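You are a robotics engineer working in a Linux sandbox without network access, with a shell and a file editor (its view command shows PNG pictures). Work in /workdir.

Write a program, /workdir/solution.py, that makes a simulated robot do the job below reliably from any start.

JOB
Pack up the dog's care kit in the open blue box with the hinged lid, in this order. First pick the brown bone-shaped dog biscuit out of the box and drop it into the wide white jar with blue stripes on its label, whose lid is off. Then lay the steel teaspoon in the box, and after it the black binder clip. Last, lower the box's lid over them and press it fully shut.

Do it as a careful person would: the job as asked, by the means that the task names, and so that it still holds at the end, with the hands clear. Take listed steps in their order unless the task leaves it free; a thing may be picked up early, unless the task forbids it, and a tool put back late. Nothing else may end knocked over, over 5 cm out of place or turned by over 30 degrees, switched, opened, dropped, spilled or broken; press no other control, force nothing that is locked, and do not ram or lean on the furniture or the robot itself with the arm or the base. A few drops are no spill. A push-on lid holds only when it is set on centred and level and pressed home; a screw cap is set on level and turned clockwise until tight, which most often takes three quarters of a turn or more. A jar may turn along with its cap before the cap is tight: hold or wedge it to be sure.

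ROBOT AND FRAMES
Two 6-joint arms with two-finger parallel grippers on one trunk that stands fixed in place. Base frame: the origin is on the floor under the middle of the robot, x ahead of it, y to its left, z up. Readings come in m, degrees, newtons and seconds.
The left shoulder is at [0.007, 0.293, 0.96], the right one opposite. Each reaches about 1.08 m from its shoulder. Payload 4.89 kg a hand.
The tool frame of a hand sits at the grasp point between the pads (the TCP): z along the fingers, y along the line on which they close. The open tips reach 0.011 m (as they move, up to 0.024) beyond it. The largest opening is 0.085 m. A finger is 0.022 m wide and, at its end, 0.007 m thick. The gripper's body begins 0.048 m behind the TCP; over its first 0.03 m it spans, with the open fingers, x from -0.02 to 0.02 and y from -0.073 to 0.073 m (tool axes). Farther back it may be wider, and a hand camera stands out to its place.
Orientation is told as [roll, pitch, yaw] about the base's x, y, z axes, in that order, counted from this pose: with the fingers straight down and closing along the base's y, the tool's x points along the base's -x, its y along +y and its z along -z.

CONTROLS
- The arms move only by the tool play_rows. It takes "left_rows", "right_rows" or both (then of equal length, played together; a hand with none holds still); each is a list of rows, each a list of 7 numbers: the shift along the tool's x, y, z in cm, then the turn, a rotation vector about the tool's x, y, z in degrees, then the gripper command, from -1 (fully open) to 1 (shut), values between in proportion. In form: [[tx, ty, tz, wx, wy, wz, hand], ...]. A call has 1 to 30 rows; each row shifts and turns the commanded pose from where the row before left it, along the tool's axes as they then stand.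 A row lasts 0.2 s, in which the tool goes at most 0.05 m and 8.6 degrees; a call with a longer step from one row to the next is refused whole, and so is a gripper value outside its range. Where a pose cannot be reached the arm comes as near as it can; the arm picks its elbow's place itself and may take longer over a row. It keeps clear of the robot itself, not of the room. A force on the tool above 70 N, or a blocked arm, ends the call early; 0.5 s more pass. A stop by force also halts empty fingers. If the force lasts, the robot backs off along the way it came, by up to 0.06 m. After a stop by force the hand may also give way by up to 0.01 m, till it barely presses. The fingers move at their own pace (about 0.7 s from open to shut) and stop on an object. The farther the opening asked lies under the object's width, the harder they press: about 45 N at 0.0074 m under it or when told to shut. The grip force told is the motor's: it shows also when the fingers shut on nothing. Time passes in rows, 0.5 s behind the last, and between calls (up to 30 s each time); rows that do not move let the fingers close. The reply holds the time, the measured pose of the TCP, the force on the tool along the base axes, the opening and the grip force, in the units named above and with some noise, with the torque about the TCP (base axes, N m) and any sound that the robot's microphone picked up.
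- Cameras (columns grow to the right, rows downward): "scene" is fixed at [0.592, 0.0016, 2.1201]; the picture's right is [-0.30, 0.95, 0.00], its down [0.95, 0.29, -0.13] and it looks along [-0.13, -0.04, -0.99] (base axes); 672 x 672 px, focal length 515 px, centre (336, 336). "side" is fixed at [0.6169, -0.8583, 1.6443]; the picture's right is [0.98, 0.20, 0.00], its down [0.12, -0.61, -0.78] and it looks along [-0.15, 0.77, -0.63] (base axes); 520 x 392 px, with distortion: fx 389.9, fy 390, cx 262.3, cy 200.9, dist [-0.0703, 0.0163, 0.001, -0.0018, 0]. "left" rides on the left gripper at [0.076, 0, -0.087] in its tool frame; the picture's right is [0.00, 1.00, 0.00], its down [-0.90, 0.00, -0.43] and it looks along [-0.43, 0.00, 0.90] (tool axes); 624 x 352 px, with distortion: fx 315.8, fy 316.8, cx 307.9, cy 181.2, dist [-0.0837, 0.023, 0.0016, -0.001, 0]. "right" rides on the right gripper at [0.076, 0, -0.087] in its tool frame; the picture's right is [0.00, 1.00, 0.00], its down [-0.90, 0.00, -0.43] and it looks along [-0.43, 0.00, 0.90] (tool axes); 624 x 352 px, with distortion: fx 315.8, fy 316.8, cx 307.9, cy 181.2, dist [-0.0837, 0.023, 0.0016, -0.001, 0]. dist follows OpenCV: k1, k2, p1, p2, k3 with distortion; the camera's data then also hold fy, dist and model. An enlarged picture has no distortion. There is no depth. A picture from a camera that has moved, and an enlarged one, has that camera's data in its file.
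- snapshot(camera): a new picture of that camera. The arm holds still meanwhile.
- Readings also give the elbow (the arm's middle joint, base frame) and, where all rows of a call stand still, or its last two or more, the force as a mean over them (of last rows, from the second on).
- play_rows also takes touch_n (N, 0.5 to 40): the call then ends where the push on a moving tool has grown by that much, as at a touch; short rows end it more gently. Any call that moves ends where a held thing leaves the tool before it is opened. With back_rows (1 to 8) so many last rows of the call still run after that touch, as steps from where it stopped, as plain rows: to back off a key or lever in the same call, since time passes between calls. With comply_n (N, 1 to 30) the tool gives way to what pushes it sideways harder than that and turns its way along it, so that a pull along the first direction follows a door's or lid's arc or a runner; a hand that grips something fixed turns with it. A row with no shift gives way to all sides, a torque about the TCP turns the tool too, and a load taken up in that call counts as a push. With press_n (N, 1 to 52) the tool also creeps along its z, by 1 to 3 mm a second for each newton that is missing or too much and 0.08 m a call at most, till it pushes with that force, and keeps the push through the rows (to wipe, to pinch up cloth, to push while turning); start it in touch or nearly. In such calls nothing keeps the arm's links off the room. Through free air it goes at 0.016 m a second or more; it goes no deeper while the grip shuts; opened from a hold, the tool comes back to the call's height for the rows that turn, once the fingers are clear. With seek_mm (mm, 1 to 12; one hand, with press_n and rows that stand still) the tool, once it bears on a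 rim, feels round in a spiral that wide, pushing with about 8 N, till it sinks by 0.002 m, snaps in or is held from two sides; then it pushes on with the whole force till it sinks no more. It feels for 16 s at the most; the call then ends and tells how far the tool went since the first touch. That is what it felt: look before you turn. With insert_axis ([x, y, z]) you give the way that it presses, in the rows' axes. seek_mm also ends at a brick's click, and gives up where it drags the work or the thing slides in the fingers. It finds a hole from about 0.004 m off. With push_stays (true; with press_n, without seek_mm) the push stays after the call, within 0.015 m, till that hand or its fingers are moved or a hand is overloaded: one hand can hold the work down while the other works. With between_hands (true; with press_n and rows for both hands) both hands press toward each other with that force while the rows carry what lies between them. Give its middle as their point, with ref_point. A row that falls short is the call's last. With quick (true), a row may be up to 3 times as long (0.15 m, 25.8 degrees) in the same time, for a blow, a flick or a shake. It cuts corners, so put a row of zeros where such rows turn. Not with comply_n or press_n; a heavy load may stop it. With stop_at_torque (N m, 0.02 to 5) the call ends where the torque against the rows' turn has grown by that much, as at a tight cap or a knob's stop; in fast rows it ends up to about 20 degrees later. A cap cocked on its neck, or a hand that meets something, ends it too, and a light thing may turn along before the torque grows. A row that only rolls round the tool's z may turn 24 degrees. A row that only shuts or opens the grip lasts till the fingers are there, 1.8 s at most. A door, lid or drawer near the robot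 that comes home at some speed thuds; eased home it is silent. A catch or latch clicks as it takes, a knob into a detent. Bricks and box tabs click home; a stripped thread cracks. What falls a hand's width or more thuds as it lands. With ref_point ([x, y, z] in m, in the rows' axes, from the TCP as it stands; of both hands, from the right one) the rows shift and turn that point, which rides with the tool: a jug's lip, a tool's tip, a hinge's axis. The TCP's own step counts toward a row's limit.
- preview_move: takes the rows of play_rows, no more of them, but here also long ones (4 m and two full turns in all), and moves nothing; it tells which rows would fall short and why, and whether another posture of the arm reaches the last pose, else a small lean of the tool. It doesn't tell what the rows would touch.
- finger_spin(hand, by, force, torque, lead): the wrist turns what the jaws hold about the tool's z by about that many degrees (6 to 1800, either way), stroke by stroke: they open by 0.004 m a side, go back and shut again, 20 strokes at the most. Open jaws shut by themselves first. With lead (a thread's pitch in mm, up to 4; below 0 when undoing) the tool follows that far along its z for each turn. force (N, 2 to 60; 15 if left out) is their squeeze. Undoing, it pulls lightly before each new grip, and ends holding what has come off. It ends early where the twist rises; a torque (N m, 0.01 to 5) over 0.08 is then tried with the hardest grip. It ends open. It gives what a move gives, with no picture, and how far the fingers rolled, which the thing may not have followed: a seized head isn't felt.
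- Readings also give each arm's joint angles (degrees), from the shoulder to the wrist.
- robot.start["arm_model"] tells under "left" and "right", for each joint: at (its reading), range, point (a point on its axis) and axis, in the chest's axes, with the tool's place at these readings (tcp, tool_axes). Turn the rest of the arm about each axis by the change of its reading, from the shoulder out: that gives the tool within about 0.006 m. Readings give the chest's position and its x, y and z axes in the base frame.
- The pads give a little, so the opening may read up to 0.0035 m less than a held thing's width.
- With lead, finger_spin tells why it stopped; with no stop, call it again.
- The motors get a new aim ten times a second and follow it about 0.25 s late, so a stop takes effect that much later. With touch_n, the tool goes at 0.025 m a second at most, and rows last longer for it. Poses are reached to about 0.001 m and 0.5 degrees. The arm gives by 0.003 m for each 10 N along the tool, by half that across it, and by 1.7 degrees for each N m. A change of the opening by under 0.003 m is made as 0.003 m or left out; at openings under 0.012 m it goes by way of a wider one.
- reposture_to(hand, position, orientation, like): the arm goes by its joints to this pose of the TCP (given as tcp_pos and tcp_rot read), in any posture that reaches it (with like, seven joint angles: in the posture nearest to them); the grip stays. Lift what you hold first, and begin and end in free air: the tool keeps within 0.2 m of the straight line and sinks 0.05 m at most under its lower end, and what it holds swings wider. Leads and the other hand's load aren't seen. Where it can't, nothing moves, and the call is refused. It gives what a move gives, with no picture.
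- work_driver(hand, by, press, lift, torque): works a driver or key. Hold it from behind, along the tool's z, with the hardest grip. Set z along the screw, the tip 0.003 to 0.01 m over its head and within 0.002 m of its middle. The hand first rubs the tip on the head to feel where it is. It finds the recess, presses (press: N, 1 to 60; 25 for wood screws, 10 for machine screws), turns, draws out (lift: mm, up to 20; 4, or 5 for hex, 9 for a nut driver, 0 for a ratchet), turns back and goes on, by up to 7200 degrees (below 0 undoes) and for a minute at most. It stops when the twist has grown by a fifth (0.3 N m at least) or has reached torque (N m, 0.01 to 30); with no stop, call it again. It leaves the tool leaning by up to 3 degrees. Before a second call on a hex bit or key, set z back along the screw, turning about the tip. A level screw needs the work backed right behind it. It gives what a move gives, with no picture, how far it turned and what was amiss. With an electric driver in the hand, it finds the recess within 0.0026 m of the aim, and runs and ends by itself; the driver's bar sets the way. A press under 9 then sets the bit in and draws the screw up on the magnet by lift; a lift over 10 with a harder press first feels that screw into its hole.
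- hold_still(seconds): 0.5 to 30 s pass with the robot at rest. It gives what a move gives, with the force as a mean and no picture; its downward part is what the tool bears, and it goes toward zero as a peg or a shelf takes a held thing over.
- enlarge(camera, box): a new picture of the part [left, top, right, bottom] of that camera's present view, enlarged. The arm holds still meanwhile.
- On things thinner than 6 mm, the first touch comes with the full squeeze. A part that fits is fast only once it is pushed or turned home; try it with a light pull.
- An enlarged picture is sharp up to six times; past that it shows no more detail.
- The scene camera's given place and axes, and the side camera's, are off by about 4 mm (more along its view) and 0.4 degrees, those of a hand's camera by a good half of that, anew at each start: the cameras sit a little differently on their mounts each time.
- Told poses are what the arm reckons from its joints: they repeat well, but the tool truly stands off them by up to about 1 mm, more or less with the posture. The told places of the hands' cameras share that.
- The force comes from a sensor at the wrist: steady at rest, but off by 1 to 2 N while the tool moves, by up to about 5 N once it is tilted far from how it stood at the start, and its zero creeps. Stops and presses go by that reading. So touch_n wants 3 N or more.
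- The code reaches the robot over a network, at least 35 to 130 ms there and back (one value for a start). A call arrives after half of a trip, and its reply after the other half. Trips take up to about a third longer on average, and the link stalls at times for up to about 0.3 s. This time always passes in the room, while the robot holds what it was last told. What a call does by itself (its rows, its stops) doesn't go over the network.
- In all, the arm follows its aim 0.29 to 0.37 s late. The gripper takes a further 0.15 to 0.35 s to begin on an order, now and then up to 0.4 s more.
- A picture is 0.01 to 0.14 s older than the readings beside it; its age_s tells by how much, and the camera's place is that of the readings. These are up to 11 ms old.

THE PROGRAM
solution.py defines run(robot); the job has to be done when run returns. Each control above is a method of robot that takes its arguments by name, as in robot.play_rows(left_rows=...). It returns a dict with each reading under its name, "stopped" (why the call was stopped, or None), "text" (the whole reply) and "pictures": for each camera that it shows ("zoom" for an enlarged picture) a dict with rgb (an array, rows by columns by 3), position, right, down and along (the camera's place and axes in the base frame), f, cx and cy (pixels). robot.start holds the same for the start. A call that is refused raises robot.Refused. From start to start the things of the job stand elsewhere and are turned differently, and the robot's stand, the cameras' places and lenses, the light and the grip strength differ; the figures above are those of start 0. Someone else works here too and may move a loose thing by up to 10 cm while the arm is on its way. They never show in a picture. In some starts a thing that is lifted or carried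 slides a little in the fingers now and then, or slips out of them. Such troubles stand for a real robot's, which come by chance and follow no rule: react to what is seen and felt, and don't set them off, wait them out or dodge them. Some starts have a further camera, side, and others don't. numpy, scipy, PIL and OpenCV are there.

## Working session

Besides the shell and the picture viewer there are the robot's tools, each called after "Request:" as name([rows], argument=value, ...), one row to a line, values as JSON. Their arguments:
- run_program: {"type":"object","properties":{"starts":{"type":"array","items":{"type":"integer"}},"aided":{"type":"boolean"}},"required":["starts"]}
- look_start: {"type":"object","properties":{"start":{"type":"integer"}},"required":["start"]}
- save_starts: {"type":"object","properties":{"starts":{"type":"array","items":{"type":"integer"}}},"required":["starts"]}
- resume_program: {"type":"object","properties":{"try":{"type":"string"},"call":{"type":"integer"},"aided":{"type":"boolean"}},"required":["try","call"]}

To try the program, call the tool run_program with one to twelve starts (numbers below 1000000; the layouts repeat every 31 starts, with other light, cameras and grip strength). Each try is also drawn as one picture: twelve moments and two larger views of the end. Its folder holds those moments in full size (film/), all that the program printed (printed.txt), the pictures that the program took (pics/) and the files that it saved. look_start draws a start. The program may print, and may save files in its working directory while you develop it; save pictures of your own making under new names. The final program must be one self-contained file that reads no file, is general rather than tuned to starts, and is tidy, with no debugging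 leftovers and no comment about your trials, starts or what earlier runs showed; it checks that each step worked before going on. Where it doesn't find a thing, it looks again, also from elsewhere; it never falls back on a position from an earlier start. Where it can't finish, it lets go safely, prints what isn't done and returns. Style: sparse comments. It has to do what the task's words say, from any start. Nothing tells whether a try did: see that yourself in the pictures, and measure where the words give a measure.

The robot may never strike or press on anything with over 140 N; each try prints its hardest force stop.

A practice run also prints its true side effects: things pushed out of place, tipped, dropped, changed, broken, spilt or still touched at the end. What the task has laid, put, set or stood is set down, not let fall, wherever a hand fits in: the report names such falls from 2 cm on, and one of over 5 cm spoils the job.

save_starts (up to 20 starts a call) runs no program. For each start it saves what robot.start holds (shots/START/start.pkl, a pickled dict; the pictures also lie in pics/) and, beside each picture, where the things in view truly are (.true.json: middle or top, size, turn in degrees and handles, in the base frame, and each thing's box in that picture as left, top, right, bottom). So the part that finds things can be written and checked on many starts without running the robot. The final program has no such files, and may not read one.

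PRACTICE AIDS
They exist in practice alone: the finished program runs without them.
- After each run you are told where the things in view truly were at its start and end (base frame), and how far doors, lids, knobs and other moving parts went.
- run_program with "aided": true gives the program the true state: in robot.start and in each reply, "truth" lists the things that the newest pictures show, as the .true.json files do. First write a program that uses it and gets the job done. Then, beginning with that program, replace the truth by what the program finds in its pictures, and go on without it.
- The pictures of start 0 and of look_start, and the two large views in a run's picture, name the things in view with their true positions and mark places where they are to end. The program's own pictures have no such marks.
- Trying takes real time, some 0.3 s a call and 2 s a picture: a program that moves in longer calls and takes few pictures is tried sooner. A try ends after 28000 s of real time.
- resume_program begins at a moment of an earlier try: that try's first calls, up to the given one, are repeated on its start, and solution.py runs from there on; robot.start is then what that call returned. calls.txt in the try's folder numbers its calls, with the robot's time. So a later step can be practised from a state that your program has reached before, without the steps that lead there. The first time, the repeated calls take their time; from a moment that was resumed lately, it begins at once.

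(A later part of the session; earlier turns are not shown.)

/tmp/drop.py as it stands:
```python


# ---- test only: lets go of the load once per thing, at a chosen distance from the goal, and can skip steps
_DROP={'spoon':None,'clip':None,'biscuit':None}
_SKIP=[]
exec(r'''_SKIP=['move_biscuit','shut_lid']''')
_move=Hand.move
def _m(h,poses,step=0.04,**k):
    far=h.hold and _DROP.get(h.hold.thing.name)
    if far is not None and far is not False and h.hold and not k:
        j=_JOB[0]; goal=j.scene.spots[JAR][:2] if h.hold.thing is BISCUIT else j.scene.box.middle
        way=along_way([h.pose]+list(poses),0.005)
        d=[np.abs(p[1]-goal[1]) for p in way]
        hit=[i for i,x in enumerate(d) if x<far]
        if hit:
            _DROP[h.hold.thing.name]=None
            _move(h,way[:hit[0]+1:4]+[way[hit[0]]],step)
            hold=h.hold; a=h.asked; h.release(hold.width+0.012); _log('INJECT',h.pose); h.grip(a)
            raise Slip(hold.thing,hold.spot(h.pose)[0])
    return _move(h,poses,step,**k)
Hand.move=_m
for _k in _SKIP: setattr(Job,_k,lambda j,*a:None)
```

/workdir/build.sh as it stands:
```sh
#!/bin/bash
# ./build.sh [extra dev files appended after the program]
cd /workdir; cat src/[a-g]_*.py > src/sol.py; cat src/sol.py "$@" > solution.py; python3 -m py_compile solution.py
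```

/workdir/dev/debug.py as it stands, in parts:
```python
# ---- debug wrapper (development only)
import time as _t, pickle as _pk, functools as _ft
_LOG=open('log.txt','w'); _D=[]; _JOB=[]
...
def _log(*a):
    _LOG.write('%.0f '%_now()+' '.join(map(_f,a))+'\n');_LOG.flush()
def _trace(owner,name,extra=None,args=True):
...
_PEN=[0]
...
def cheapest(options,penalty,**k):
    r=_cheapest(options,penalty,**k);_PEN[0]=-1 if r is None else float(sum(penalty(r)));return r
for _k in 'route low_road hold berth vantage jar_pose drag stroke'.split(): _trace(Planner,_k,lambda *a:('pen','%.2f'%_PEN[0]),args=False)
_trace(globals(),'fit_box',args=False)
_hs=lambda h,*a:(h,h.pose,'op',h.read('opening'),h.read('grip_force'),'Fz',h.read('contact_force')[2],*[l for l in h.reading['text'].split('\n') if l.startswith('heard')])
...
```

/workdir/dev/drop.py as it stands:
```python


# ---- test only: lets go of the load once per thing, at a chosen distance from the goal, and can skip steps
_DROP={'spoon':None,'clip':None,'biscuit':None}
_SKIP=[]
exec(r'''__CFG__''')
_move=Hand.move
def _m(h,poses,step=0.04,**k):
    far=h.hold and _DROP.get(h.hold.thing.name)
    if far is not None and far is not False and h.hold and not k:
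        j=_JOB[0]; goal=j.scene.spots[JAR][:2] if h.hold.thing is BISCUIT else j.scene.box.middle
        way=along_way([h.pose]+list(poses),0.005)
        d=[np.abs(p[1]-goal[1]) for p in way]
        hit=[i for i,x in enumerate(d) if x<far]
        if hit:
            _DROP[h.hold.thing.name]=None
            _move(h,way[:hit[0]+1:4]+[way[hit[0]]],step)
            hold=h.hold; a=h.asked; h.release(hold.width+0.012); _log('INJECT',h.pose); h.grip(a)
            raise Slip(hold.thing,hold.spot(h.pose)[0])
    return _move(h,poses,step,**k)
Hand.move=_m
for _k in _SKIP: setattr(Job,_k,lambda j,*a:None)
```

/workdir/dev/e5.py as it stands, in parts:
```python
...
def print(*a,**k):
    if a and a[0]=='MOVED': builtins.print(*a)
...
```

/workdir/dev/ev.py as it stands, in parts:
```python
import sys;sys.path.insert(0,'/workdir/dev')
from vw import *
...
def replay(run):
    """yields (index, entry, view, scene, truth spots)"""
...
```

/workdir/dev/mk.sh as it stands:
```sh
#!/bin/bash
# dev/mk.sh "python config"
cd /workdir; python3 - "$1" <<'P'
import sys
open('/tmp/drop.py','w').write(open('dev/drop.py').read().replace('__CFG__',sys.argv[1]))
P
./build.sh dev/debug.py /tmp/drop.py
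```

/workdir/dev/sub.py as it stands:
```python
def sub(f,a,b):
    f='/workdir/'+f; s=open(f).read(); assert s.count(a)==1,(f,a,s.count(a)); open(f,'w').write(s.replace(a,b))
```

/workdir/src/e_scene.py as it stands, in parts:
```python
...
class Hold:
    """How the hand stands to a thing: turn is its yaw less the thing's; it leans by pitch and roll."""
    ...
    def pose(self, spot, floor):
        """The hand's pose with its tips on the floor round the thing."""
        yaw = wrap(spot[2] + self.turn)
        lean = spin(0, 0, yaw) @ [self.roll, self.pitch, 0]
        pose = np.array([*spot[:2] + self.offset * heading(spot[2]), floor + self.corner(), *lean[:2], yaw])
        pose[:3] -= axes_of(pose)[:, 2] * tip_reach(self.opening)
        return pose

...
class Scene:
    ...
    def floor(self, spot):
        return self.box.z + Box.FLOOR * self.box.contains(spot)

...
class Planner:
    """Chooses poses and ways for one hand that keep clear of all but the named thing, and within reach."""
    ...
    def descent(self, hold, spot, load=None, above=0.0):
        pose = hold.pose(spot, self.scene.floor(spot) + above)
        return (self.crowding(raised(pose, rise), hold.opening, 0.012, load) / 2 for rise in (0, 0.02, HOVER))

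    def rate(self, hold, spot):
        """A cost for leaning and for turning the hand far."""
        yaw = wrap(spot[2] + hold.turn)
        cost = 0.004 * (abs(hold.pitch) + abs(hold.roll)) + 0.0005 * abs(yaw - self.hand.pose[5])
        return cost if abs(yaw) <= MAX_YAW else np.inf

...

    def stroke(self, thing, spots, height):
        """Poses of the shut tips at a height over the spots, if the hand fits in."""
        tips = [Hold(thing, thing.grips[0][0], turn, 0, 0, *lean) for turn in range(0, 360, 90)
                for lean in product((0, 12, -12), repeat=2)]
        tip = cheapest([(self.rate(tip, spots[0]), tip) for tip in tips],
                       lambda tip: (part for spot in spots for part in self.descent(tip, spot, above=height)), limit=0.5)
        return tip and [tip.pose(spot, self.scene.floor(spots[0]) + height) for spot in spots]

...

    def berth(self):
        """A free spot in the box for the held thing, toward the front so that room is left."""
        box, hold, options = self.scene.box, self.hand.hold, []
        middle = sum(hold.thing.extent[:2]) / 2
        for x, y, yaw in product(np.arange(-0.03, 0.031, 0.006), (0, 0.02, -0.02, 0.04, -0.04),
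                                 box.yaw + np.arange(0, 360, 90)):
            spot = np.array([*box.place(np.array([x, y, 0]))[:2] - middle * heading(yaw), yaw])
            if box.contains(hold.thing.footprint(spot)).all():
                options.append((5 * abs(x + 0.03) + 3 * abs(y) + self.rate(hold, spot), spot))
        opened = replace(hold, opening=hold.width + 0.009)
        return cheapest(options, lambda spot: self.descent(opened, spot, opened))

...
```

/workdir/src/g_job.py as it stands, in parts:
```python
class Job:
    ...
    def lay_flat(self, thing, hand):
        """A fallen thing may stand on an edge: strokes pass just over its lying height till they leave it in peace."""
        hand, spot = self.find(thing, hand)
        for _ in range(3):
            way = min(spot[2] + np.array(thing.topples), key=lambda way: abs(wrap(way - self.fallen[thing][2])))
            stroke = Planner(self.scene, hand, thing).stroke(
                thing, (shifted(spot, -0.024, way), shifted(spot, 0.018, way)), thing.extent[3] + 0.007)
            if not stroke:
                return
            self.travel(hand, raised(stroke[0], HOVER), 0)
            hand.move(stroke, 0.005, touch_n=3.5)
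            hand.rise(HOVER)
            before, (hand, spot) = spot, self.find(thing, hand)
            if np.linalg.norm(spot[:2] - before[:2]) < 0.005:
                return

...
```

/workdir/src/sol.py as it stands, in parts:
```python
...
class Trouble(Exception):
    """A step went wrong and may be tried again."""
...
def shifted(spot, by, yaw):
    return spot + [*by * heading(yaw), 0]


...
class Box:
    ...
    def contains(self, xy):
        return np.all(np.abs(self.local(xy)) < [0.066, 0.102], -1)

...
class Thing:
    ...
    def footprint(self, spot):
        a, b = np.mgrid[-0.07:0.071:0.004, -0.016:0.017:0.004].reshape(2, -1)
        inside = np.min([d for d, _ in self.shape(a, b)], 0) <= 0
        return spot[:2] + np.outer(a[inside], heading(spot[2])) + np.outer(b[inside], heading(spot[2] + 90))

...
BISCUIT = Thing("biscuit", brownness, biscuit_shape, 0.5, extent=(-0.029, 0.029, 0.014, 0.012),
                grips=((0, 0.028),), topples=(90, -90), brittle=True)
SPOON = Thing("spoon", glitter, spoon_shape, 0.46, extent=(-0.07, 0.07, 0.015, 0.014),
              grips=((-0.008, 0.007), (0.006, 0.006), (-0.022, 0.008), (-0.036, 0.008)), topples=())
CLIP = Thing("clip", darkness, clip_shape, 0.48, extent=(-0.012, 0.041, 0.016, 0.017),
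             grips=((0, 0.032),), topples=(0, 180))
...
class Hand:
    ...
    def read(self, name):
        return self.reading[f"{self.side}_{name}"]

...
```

```bash
cd /workdir; python3 - <<'E'
import sys; sys.path.insert(0,'dev')
from sub import sub
s=open('src/e_scene.py').read()
a=s.index('    def stroke(self'); b=s.index('    def berth(self')
s=s[:a]+'''    def stroke(self, thing, start, end, height):
        """The poses between which the shut tips pass at a height over the spots, if the hand fits in."""
        tips = [Hold(thing, thing.grips[0][0], turn, 0, 0, *lean) for turn in range(0, 360, 90)
                for lean in product((0, 10, -10, 20, -20), repeat=2)]
        tip = cheapest([(self.rate(tip, start), tip) for tip in tips], lambda tip: (
            part / 2 for spot in np.linspace(start, end, 3) for part in self.descent(tip, spot, above=height)), limit=0.3)
        return tip and [tip.pose(spot, self.scene.floor(start) + height) for spot in (start, end)]

    def drag(self, thing, spot):
        """The stroke that slides a hemmed-in thing to where it can be taken."""
        def awkwardness(goal):
            hold = self.hold(thing, goal)
            yield self.rate(hold, goal) + 3 * sum(self.descent(hold, goal, hold)) if hold else np.inf
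            yield 0 if self.stroke(thing, spot, goal, thing.extent[3]) else np.inf

        box, front = self.scene.box, min(thing.footprint(spot)[:, 0].min(), self.scene.edge + 0.01)
        goals = [(far, shifted(spot, far, way)) for far in (0.025, 0.05, 0.08) for way in range(0, 360, 30)]
        goal = cheapest([(far, goal) for far, goal in goals if box.contains(goal) == box.contains(spot)
                         and thing.footprint(goal)[:, 0].min() >= front], awkwardness)
        if goal is None:
            raise Trouble(f"there is no room for the hand at the {thing.name}")
        return self.stroke(thing, spot, goal, thing.extent[3])

'''+s[b:]
open('src/e_scene.py','w').write(s)
sub('src/g_job.py','thing, (shifted(spot, -0.024, way), shifted(spot, 0.018, way)), thing','thing, shifted(spot, -0.024, way), shifted(spot, 0.018, way), thing')
sub('dev/debug.py',"jar_pose drag stroke'","jar_pose drag'")
sub('dev/debug.py',"for _k in 'route low_road hold berth","for _k in 'route low_road berth")
sub('dev/debug.py',"_trace(globals(),'fit_box'","""_hold=Planner.hold
def _h(p,*a):
    r=_hold(p,*a)
    if _sys._getframe(1).f_code.co_name=='pick': _log('hold','>',r,'pen','%.2f'%_PEN[0])
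    return r
Planner.hold=_h
_trace(globals(),'fit_box'""")
sub('dev/debug.py',"import time as _t,","import sys as _sys, time as _t,")
sub('dev/drop.py',"for _k in _SKIP: setattr(Job,_k,lambda j,*a:None)","for _k in _SKIP: setattr(Job,_k,lambda j,*a:j.scene.spots.pop(BISCUIT,None))")
E
dev/mk.sh "_SKIP=['move_biscuit','shut_lid']"; cat > /tmp/e8.py <<'E'
import sys,time;sys.path.insert(0,'/workdir/dev')
from ev import *
class H: pass
for i,e,v,sc,T in replay('023_start57'): pass
h=H();h.side='left';h.pose=e['pose'];sc.spots.pop(BISCUIT,None)
for th,s in ((SPOON,[0.477,-0.066,-100.]),(SPOON,[0.48,-0.09,-90.]),(SPOON,[0.57,0.03,0.]),(BISCUIT,[0.565,-0.02,3.]),(BISCUIT,[0.545,-0.15,40.]),(BISCUIT,[0.612,-0.09,90.]),(BISCUIT,[0.525,-0.09,90.]),(CLIP,[0.525,-0.09,90.]),(CLIP,[0.61,-0.015,-90.]),(CLIP,[0.68,0.035,0.]),(SPOON,[0.615,-0.09,90.]),(SPOON,[0.525,-0.09,90.])):
    s=np.array(s);sc.spots={th:s};P=Planner(sc,h,th);t=time.time();ho=P.hold(th,s)
    try: r=(ho.offset,ho.pitch,ho.roll) if ho else [np.round(p,3).tolist() for p in P.drag(th,s)]
    except Trouble as x: r=x
    print(th.name,s,r,'%.1fs'%(time.time()-t))
E
python3 /tmp/e8.py
```

```text
spoon [ 4.77e-01 -6.60e-02 -1.00e+02] [[0.47, -0.057, 0.956, -3.473, -19.696, 80.0], [0.449, -0.044, 0.956, -3.473, -19.696, 80.0]] 1.4s
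spoon [  0.48  -0.09 -90.  ] [[0.472, -0.082, 0.956, -0.0, -20.0, 90.0], [0.447, -0.125, 0.956, -0.0, -20.0, 90.0]] 1.3s
spoon [0.57 0.03 0.  ] [[0.562, 0.038, 0.956, -20.0, 0.0, 0.0], [0.562, 0.088, 0.956, -20.0, 0.0, 0.0]] 0.6s
biscuit [ 0.565 -0.02   3.   ] [[0.565, -0.02, 0.957, 0.0, 0.0, 3.0], [0.565, -0.07, 0.957, 0.0, 0.0, 3.0]] 0.1s
biscuit [ 0.545 -0.15  40.   ] [[0.545, -0.15, 0.957, 0.0, 0.0, 40.0], [0.57, -0.107, 0.957, 0.0, 0.0, 40.0]] 0.1s
biscuit [ 0.612 -0.09  90.   ] [[0.608, -0.09, 0.958, 0.0, -10.0, 0.0], [0.564, -0.115, 0.958, 0.0, -10.0, 0.0]] 0.3s
biscuit [ 0.525 -0.09  90.   ] [[0.525, -0.09, 0.957, 0.0, 0.0, 0.0], [0.568, -0.115, 0.957, 0.0, 0.0, 0.0]] 0.2s
clip [ 0.525 -0.09  90.   ] [[0.525, -0.09, 0.962, 0.0, 0.0, 0.0], [0.575, -0.09, 0.962, 0.0, 0.0, 0.0]] 0.6s
clip [ 6.1e-01 -1.5e-02 -9.0e+01] [[0.606, -0.015, 0.963, 0.0, -10.0, 0.0], [0.562, -0.04, 0.963, 0.0, -10.0, 0.0]] 0.6s
clip [0.68  0.035 0.   ] [[0.688, 0.043, 0.961, -20.0, 20.0, -90.0], [0.757, 0.083, 0.961, -20.0, 20.0, -90.0]] 0.7s
spoon [ 0.615 -0.09  90.   ] [[0.611, -0.098, 0.96, -0.0, -10.0, 90.0], [0.561, -0.098, 0.96, -0.0, -10.0, 90.0]] 1.7s
spoon [ 0.525 -0.09  90.   ] [[0.525, -0.098, 0.959, 0.0, 0.0, 0.0], [0.575, -0.098, 0.959, 0.0, 0.0, 0.0]] 1.1s
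```

Request:
resume_program(try="021_start57", call=91, aided=true)

```text
start 57: the program ran to its end; ended at 694 s after 219 calls; force stops 0; side effects: none; picture: runs/025_start57/film.png
truly, at the start (base frame, m): dog biscuit middle [0.57, -0.09, 0.925], turned 0.0 degrees; chew jar middle [0.506, -0.42, 0.966], turned -61.0 degrees; teaspoon middle [0.468, -0.065, 0.922], turned -85.0 degrees; lunch box top [0.57, -0.09, 0.919], turned -90.0 degrees; bag clip middle [0.491, 0.446, 0.923], turned -177.0 degrees; lunch box lid middle [0.682, -0.09, 1.025], turned to 105.0 degrees (shut 0.0, open 105.0); lunch box middle [0.57, -0.09, 0.936], turned -90.0 degrees; flea tabs box middle [0.861, -0.194, 0.986], turned -7.0 degrees; powder tub middle [0.8, -0.46, 0.973], turned -30.0 degrees
truly, at the end (base frame, m): dog biscuit middle [0.505, -0.419, 0.925], turned -3.0 degrees; chew jar middle [0.506, -0.42, 0.966], turned -61.0 degrees; teaspoon middle [0.535, -0.083, 0.926], turned -98.0 degrees; lunch box top [0.57, -0.09, 0.919], turned -90.0 degrees; bag clip middle [0.577, -0.087, 0.927], turned 91.0 degrees; lunch box lid middle [0.682, -0.09, 1.025], turned to 105.0 degrees (shut 0.0, open 105.0); treat pouch middle [0.585, 0.58, 1.005], turned -40.0 degrees; lid middle [0.7, 0.51, 1.014], turned 60.0 degrees; supplement bottle middle [0.725, 0.39, 0.965], turned -10.0 degrees; pill vial middle [0.7, 0.51, 0.966], turned 60.0 degrees
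truly, parts that move: lunch box lid turns from 0 (shut) to 105 (open) degrees: 105 at the start, 105 to 105 on the way, 105 at the end; pill drawer slides from 0 (shut) to 410 (open) mm: 0 at the start, 0 to 0 on the way, 0 at the end; battery drawer slides from 0 (shut) to 410 (open) mm: 0 at the start, 0 to 0 on the way, 0 at the end
Trouble: the spoon was not seen lying still and free.
Trouble: the spoon was not seen lying still and free.
Trouble: the spoon slipped out of the fingers.
Trouble: the fingers closed beside the spoon.
Trouble: the spoon slipped out of the fingers.
Done: the biscuit is in the jar, the spoon and the clip are in the box, and its lid is shut.
```

```bash
cd /workdir; grep -E 'hold >|drag >|RAISED|berth|S\(|True' runs/025_start57/log.txt | cut -c1-150|head -20; dev/mk.sh "
import random as _r
_i2=Job.__init__
def _i3(j,r):
    _i2(j,r); g=_r.Random(int(1e4*r.start['left_tcp_pos'][0]+1e5*r.start['left_tcp_pos'][1]))
    _DROP.update(spoon=g.uniform(0.07,0.14),clip=g.uniform(0.05,0.13),biscuit=g.choice([None,g.uniform(0.03,0.16)])); print(_DROP)
Job.__init__=_i3
_SKIP=['shut_lid']"
```

```text
168 LOOK 0 left B(0.505 -0.419 0.925 -3.0 0) J(0.506 -0.420 0.966 -61.0 0) S(0.477 -0.066 0.922 -100.0 0) C(0.491 0.446 0.923 -177.0 0)
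194 hold > None pen -1.00
194 drag > ([.4698 -.0550 .9556 -3 -20 82],[.4448 -.0117 .9556 -3 -20 82]) pen 0.06 [2s]
216 move > True L [.4701 -.0552 .9490 -2 -20 83] op 0 30 Fz 1
226 LOOK 7 left S(0.477 -0.066 0.922 -100.0 5)
226 hold > None pen -1.00
226 drag > ([.4711 -.0528 .9556 -3 -20 81],[.4461 -.0095 .9556 -3 -20 81]) pen 0.09 [2s]
248 move > True L [.4718 -.0531 .9492 -4 -20 81] op 0 30 Fz 1.2000
258 LOOK 9 left S(0.476 -0.064 0.922 -100.0 18)
258 hold > None pen -1.00
258 drag > ([.4693 -.0516 .9556 -4 -20 80],[.4477 -.0641 .9556 -4 -20 80]) pen 0.03 [2s]
280 move > True L [.4694 -.0514 .9484 -4 -20 80] op 0 30 Fz .9000
289 LOOK 11 left S(0.474 -0.066 0.922 -100.0 18)
289 hold > None pen -1.00
289 drag > ([.4713 -.0554 .9562 -2 -10 -10],[.4713 .0246 .9562 -2 -10 -10]) pen 0.08 [2s]
310 move > True L [.4710 -.0554 .9489 -2 -10 -11] op 0 31 Fz 1.3000
318 pick RAISED the spoon was not seen lying still and free
321 LOOK 13 left S(0.474 -0.065 0.922 -100.0 18)
321 hold > None pen -1.00
321 drag > ([.4713 -.0544 .9562 -2 -10 -10],[.4713 .0256 .9562 -2 -10 -10]) pen 0.08 [2s]
```

```bash
cd /workdir && ls && wc -l src/*.py solution.py && cat build.sh dev/mk.sh && cat dev/drop.py
```

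```text
__pycache__
build.sh
dev
pics
runs
shots
solution.py
src
start0
   129 src/a_geom.py
    87 src/b_view.py
   115 src/c_box.py
   158 src/d_things.py
   241 src/e_scene.py
    89 src/f_hand.py
   392 src/g_job.py
  1211 src/sol.py
  1336 solution.py
  3758 total
#!/bin/bash
# ./build.sh [extra dev files appended after the program]
cd /workdir; cat src/[a-g]_*.py > src/sol.py; cat src/sol.py "$@" > solution.py; python3 -m py_compile solution.py
#!/bin/bash
# dev/mk.sh "python config"
cd /workdir; python3 - "$1" <<'P'
import sys
open('/tmp/drop.py','w').write(open('dev/drop.py').read().replace('__CFG__',sys.argv[1]))
P
./build.sh dev/debug.py /tmp/drop.py


# ---- test only: lets go of the load once per thing, at a chosen distance from the goal, and can skip steps
_DROP={'spoon':None,'clip':None,'biscuit':None}
_SKIP=[]
exec(r'''__CFG__''')
_move=Hand.move
def _m(h,poses,step=0.04,**k):
    far=h.hold and _DROP.get(h.hold.thing.name)
    if far is not None and far is not False and h.hold and not k:
        j=_JOB[0]; goal=j.scene.spots[JAR][:2] if h.hold.thing is BISCUIT else j.scene.box.middle
        way=along_way([h.pose]+list(poses),0.005)
        d=[np.abs(p[1]-goal[1]) for p in way]
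        hit=[i for i,x in enumerate(d) if x<far]
        if hit:
            _DROP[h.hold.thing.name]=None
            _move(h,way[:hit[0]+1:4]+[way[hit[0]]],step)
            hold=h.hold; a=h.asked; h.release(hold.width+0.012); _log('INJECT',h.pose); h.grip(a)
            raise Slip(hold.thing,hold.spot(h.pose)[0])
    return _move(h,poses,step,**k)
Hand.move=_m
for _k in _SKIP: setattr(Job,_k,lambda j,*a:j.scene.spots.pop(BISCUIT,None))
```

```bash
cd /workdir && cat src/g_job.py
```

```text
class Job:
    def __init__(self, robot):
        self.robot = robot
        self.hands = {side: Hand(robot, side) for side in SIDES}
        self.scene = None
        self.origin = None
        self.fallen = {}

    def other(self, hand):
        return self.hands["right" if hand.side == "left" else "left"]

    def loaded_hand(self):
        return next((hand for hand in self.hands.values() if hand.hold), None)

    def travel(self, hand, goal, opening=None):
        """Takes a clear way to the goal, after the other hand has made room."""
        other = self.other(hand)
        if goal is not hand.home and not other.hold:
            self.travel(other, other.home)
        if opening is not None and opening < hand.asked:
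            hand.grip(opening)
        if hand.hold and goal[2] > hand.pose[2] + 0.01:
            hand.move([Planner(self.scene, hand).low_road(goal)], 0.01)
        if not np.allclose(hand.pose, goal, atol=[0.0012] * 3 + [1] * 3):
            way = Planner(self.scene, hand).route(goal) if self.scene else [goal]
            hand.move(way, 0.025 if hand.hold else 0.04)
        if opening is not None and opening > hand.asked:
            hand.grip(opening)

    def look(self, hand):
        view = hand.look()
        if self.scene:
            self.scene.carve(view)
        return view

    def view_of(self, hand, spot):
        point = [*spot[:2], self.scene.floor(spot)]
        self.travel(hand, Planner(self.scene, hand).vantage(point), FORK)
        return self.look(hand)

    def survey(self):
        views = []
        for inward in (0, 0.15, 0.25, -0.15):
            for hand in self.hands.values():
                self.travel(hand, hand.home - [0, inward * SIDES[hand.side], 0, 0, 0, 0] if inward else hand.home)
                views.append(self.look(hand))
            box = discover_box(views[-2:])
            if box and self.scene:
                self.scene.move_box(replace(box, z=self.scene.box.z))
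                return
            if box:
                self.scene = Scene(box, views)
                self.scene.spots[BISCUIT] = np.array([box.x, box.y, 0])
                return
        raise Trouble("the blue box was not found")

    def seen_box(self, hand, view):
        """The box as the hand's view and the waiting hand's show it."""
        aside = self.look(self.other(hand)).without_hand(hand.pose, hand.read("opening"))
        box, overlap = fit_box([view, aside], self.scene.box)
        if overlap < 0.8:
            self.survey()
            raise Trouble("the box is not as it was")
        return box

    def view_box(self, hand):
        view = self.view_of(hand, self.scene.box.middle)
        self.scene.move_box(self.seen_box(hand, view))
        return view

    def lookouts(self, hand):
        """Views of the counter from more and more places."""
        self.travel(hand, hand.home)
        yield self.look(hand)
        yield View(self.robot.snapshot(camera="scene")["pictures"]["scene"])
        for looker in (hand, self.other(hand)):
            side = SIDES[looker.side]
            for x, y, yaw in ((0.46, 0.08, 0), (0.56, 0.25, 0), (0.5, 0.55, 0), (0.56, 0.1, -60), (0.56, 0.3, 70)):
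                self.travel(looker, np.array([x, side * y, 1.23, 0, -18, side * yaw]))
                yield self.look(looker)

    def search(self, thing, hand, shunned=()):
        """A thing counts as found where two views agree on it."""
        scene, views, candidates, best = self.scene, [], [], (0, None)
        scene.spots.pop(thing, None)
        for view in self.lookouts(hand):
            views.append(view)
            score, spot = scene.spot_in(view, thing, np.array([scene.edge + 0.2, 0]), (0.21, 0.7), shunned)
            if score > 0.3:
                candidates.append((spot, {len(views) - 1: score}))
            for spot, scores in candidates:
                for index in set(range(len(views))) - set(scores):
                    scores[index] = scene.spot_in(views[index], thing, spot, 0.016)[0]
                best = max(best, (sum(sorted(scores.values())[-2:]) / 2, spot), key=lambda pair: pair[0])
            if best[0] > max(0.62 - 0.04 * len(views), 0.4):
                break
        if best[0] < 0.35:
            raise Trouble(f"the {getattr(thing, 'name', thing)} was not found")
        scene.spots[thing] = best[1]
        return best[1]

    def sight(self, view, thing, spot):
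        """The thing's spot in a close view, or None."""
        score, seen = self.scene.spot_in(view, thing, spot, 0.12)
        if score < (0.55 if thing is JAR else thing.least_score):
            return None
        self.scene.spots[thing] = seen
        return seen

    def find(self, thing, hand):
        """Looks closely where the thing was last, else searches. Gives the hand that is to take it, and its spot."""
        scene, shunned = self.scene, []
        spot = scene.spots.get(thing)
        for _ in range(3):
            if spot is None:
                spot = self.search(thing, hand, shunned)
                shunned.append(spot)
            looker = hand if scene.box.contains(spot) else self.hands["left" if spot[1] > scene.box.y - 0.12 else "right"]
            spot = self.sight(self.view_of(looker, spot), thing, spot)
            if spot is not None:
                return looker, spot
        del scene.spots[thing]
        raise Trouble(f"the {thing.name} was not found")

    def still_at(self, hand, thing, spot):
        """The spot as the hand now sees it, or None if the thing has moved."""
        score, seen = self.scene.spot_in(self.look(hand), thing, spot, 0.02, yaws=spot[2] + np.arange(-18, 19, 6))
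        if score > 0.38 and np.linalg.norm((seen - spot)[:2]) < 0.009 and abs(seen[2] - spot[2]) < 11:
            return seen
        return None

    def drag(self, thing, hand, spot):
        """Slides a thing away from what hems it in, with the shut tips resting on it."""
        start, end = Planner(self.scene, hand, thing).drag(thing, spot)
        self.travel(hand, raised(start, HOVER), 0)
        if self.still_at(hand, thing, spot) is not None and hand.feel_to(start, 0.009, 3, 0.0006):
            pressed = raised(hand.pose, -0.0007)
            hand.move([pressed, pressed + end - start], 0.003)
        hand.rise(HOVER)

    def lay_flat(self, thing, hand):
        """A fallen thing may stand on an edge: strokes pass just over its lying height till they leave it in peace."""
        hand, spot = self.find(thing, hand)
        for _ in range(3):
            way = min(spot[2] + np.array(thing.topples), key=lambda way: abs(wrap(way - self.fallen[thing][2])))
            stroke = Planner(self.scene, hand, thing).stroke(
                thing, shifted(spot, -0.024, way), shifted(spot, 0.018, way), thing.extent[3] + 0.007)
            if not stroke:
                return
            self.travel(hand, raised(stroke[0], HOVER), 0)
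            hand.move(stroke, 0.005, touch_n=3.5)
            hand.rise(HOVER)
            before, (hand, spot) = spot, self.find(thing, hand)
            if np.linalg.norm(spot[:2] - before[:2]) < 0.005:
                return

    def pick(self, thing, hand):
        scene = self.scene
        if thing in self.fallen and thing.topples:
            self.lay_flat(thing, hand)
            del self.fallen[thing]
        for _ in range(4):
            hand, spot = self.find(thing, hand)
            hold = Planner(scene, hand, thing).hold(thing, spot)
            if hold is None:
                self.drag(thing, hand, spot)
                continue
            self.travel(hand, raised(hold.pose(spot, scene.floor(spot)), HOVER), hold.opening)
            spot = self.still_at(hand, thing, spot)
            if spot is not None:
                break
        else:
            raise Trouble(f"the {thing.name} was not seen lying still and free")
        pose = hold.pose(spot, scene.floor(spot))
        hand.move([raised(pose, HOVER - 0.005)], 0.02)
        touched = hand.feel_to(pose, 0.012)
        high = hand.pose[2] - pose[2]
        hand.rise(0.001 + tip_reach(hold.width) - tip_reach(hold.opening))
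        score, _ = scene.spot_in(self.look(hand), thing, spot, 0.012, yaws=[spot[2]])
        if not touched or high > 0.011 or score < 0.3:
            raise Trouble(f"the fingers did not come down round the {thing.name}")
        hand.close_on(hold)
        scene.box.z += high
        self.origin = scene.take(thing)
        hand.rise(0.025)
        return hand

    def check_load(self, hand, view):
        """Corrects the hold by how far the thing is seen to have slid along its length."""
        hold = hand.hold
        spot, bottom = hold.spot(hand.pose)
        ahead, aside = heading(spot[2]), heading(spot[2] + 90)
        score, seen = match(view, hold.thing, spot, 0.03, bottom + hold.thing.extent[3] / 2, 0.001, [spot[2]],
                            lambda xy: np.abs((xy - spot[:2]) @ aside) < 0.005)
        if score > 0.25:
            hand.hold = replace(hold, offset=hold.offset - (seen - spot)[:2] @ ahead)

    def drop_in_jar(self, hand):
        scene = self.scene
        for _ in range(5):
            before = scene.spots[JAR] if JAR in scene.spots else self.search(JAR, self.other(hand))
            self.travel(hand, raised(Planner(scene, hand, JAR).jar_pose(), 0.065))
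            view = self.look(hand)
            self.check_load(hand, view)
            if self.sight(view, JAR, before) is None:
                del scene.spots[JAR]
            elif np.linalg.norm(scene.spots[JAR] - before) < 0.012:
                pose = Planner(scene, hand, JAR).jar_pose()
                self.travel(hand, raised(pose, 0.05))
                if not hand.move([pose], 0.004, touch_n=3.5):
                    break
                hand.rise(0.04)
        else:
            raise Trouble("the biscuit did not go into the jar's mouth")
        hand.release(hand.hold.width + 0.007)
        hand.play(np.zeros((3, 6)))
        hand.rise(0.06)
        scene.spots[BISCUIT] = scene.spots[JAR]

    def in_jar(self, hand):
        """Looks into the jar from two sides for something brown on its floor."""
        scene = self.scene
        for yaw in (0, 100):
            mouth = [*scene.spots[JAR][:2], scene.box.z + JAR_HEIGHT]
            self.travel(hand, Planner(scene, hand).vantage(mouth, yaw, rises=(0.085, 0.12)), FORK)
            view = self.look(hand)
            if self.sight(view, JAR, scene.spots[JAR]) is None:
                self.search(JAR, hand)
                continue
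            inside = view.within([rounded(0.038, 0.038, 0.038, 0) + [*scene.spots[JAR][:2], mouth[2]]])
            rgb, valid, _ = inside.plan(scene.spots[JAR], 0.07, scene.box.z + 0.012, 0.002)
            if ndimage.binary_opening(valid & (brownness(rgb, 0.002) > 0.6), iterations=2).sum() * 0.002 ** 2 > 2e-4:
                return True
        return False

    def move_biscuit(self):
        scene, hand = self.scene, self.loaded_hand()
        if not hand:
            hand = self.hands["right"]
            if JAR not in scene.spots:
                self.search(JAR, hand)
            last = scene.spots.get(BISCUIT, scene.spots[JAR])
            if np.linalg.norm((last - scene.spots[JAR])[:2]) < 0.1 and self.in_jar(hand):
                scene.spots.pop(BISCUIT, None)
                return
            hand = self.pick(BISCUIT, hand)
        self.drop_in_jar(hand)
        if not self.in_jar(hand):
            raise Trouble("the biscuit is not seen in the jar")
        del scene.spots[BISCUIT]

    def lay_in_box(self, hand):
        scene = self.scene
        for _ in range(4):
            spot = Planner(scene, hand).berth()
            self.travel(hand, raised(hand.hold.pose(spot, scene.floor(spot)), 0.06))
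            view = self.look(hand)
            self.check_load(hand, view)
            before = scene.box
            scene.move_box(self.seen_box(hand, view))
            if not scene.box.stands_at(before):
                continue
            spot = Planner(scene, hand).berth()
            pose = hand.hold.pose(spot, scene.floor(spot))
            self.travel(hand, raised(pose, 0.055))
            hand.feel_to(pose, 0.01)
            if hand.pose[2] - pose[2] > 0.006:
                hand.move([pose], 0.002, touch_n=7)
            if hand.pose[2] - pose[2] < 0.016:
                break
            hand.rise(0.03)
        else:
            raise Trouble(f"the {hand.hold.thing.name} did not reach the floor of the box")
        hand.rise(0.001)
        scene.spots[hand.hold.thing] = spot
        hand.release(hand.hold.width + 0.009)
        hand.rise(0.05)

    def strays(self, hand, things):
        """Those of the things that are not seen lying wholly in the box."""
        view = self.view_box(hand)
        spots = {thing: self.sight(view, thing, self.scene.box.middle) for thing in things}
        return [thing for thing, spot in spots.items()
                if spot is None or not self.scene.box.contains(thing.footprint(spot)).all()]

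    def pack(self, *things):
        """Lays the last of the things in the box, and again any other that is no longer in it."""
        thing = things[-1]
        for _ in range(3):
            hand = self.loaded_hand() or self.pick(thing, self.hands["left"])
            self.lay_in_box(hand)
            strays = self.strays(hand, things)
            if not strays:
                return
            thing = strays[0]
            print(f"Trying again: the {thing.name} is not seen in the box")
        raise Trouble(f"the {thing.name} is not seen in the box")

    def fork(self, hand, angle, back=0.0):
        """The open hand astride the lid's front edge: one finger pushes the lid, the other catches it."""
        box = self.scene.box
        lean = np.clip(90 - angle, 12, 50)
        (cos, sin), (lean_cos, lean_sin) = heading(angle), heading(lean)
        along, across = np.array([lean_sin, 0, -lean_cos]), np.array([lean_cos, 0, lean_sin])
        point = (Box.HINGE + Box.LIP * np.array([-cos, 0, sin])
                 + across * (FORK / 2 - np.interp(angle, (20, 70, 100), (0.001, 0.01, 0.02)))
                 + along * (np.interp(angle, (10, 60, 100), (0.013, 0.03, 0.035)) - tip_reach(FORK) - back))
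        return np.array([*box.place(point), *-lean * heading(box.yaw + 90), box.yaw - 90 * SIDES[hand.side]])

    def lower_lid(self, hand):
        box = self.scene.box
        self.travel(hand, self.fork(hand, box.angle, 0.06), 0.078)
        if not self.seen_box(hand, self.look(hand)).stands_at(box):
            raise Trouble("the box has moved")
        if hand.move([self.fork(hand, box.angle)], 0.005, touch_n=4):
            hand.move([self.fork(hand, box.angle, 0.06)], 0.01)
            raise Trouble("a finger came down on the lid")
        hand.grip(FORK)
        hand.move([self.fork(hand, angle) for angle in np.linspace(box.angle, 7, 50)[1:]])
        box.angle = 3
        hand.move([self.fork(hand, 7, 0.03)], 0.003)
        hand.move([self.fork(hand, 7, 0.08)], 0.02)

    def touch_lid(self, hand, x):
        box = self.scene.box
        pose = np.array([*box.place(np.array([x, 0, Box.TOP + tip_reach(0)])), 0, 0, box.yaw])
        self.travel(hand, raised(pose, 0.035), 0)
        if not hand.feel_to(pose, 0.01, 4):
            raise Trouble("the lid was not felt")
        return hand.pose[2]

    def press_lid(self, hand):
        """Presses over the catch, harder and harder till it clicks; then the lid has to lie level."""
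        self.touch_lid(hand, -0.045)
        for force in (10, 17, 25, 34, 43, 52):
            if "click" in hand.reading["text"]:
                break
            hand.play(np.zeros((6, 6)), press_n=force)
        hand.rise(0.015, 0.003)
        gape = self.touch_lid(hand, -0.045) - self.touch_lid(hand, 0.035)
        hand.rise(0.04)
        if gape > 0.002:
            raise Trouble(f"the lid's front stands {1000 * gape:.0f} mm high")

    def shut_lid(self):
        self.survey()
        hand = self.hands["left" if self.scene.box.y > 0 else "right"]
        if self.scene.box.angle > 45:
            self.view_box(hand)
            self.lower_lid(hand)
        self.view_box(hand)
        self.press_lid(hand)

    def clear_hands(self):
        """Puts back what is still held and parks both hands."""
        hand = self.loaded_hand()
        if hand:
            pose = hand.hold.pose(self.origin, self.scene.floor(self.origin))
            self.travel(hand, raised(pose, HOVER))
            hand.feel_to(pose, 0.01)
            hand.release(hand.hold.width + 0.01)
            hand.rise(HOVER)
        for hand in self.hands.values():
            self.travel(hand, hand.home)

    def attempt(self, step):
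        """Repeats a step that runs into trouble; tells whether it was done in the end."""
        for _ in range(ATTEMPTS):
            try:
                step()
                return True
            except Trouble as trouble:
                if isinstance(trouble, Slip):
                    self.scene.spots[trouble.thing] = self.fallen[trouble.thing] = trouble.spot
                print(f"Trouble: {trouble}.")
        return False


def run(robot):
    job = Job(robot)
    steps = {"find the box": job.survey,
             "drop the biscuit into the jar": job.move_biscuit,
             "lay the spoon in the box": lambda: job.pack(SPOON),
             "lay the clip in the box": lambda: job.pack(SPOON, CLIP),
             "shut the lid": job.shut_lid}
    undone = list(dropwhile(lambda name: job.attempt(steps[name]), steps))
    if not job.attempt(job.clear_hands):
        undone.append("clear the hands")
    print(f"Not done: {', '.join(undone)}." if undone else
          "Done: the biscuit is in the jar, the spoon and the clip are in the box, and its lid is shut.")
```

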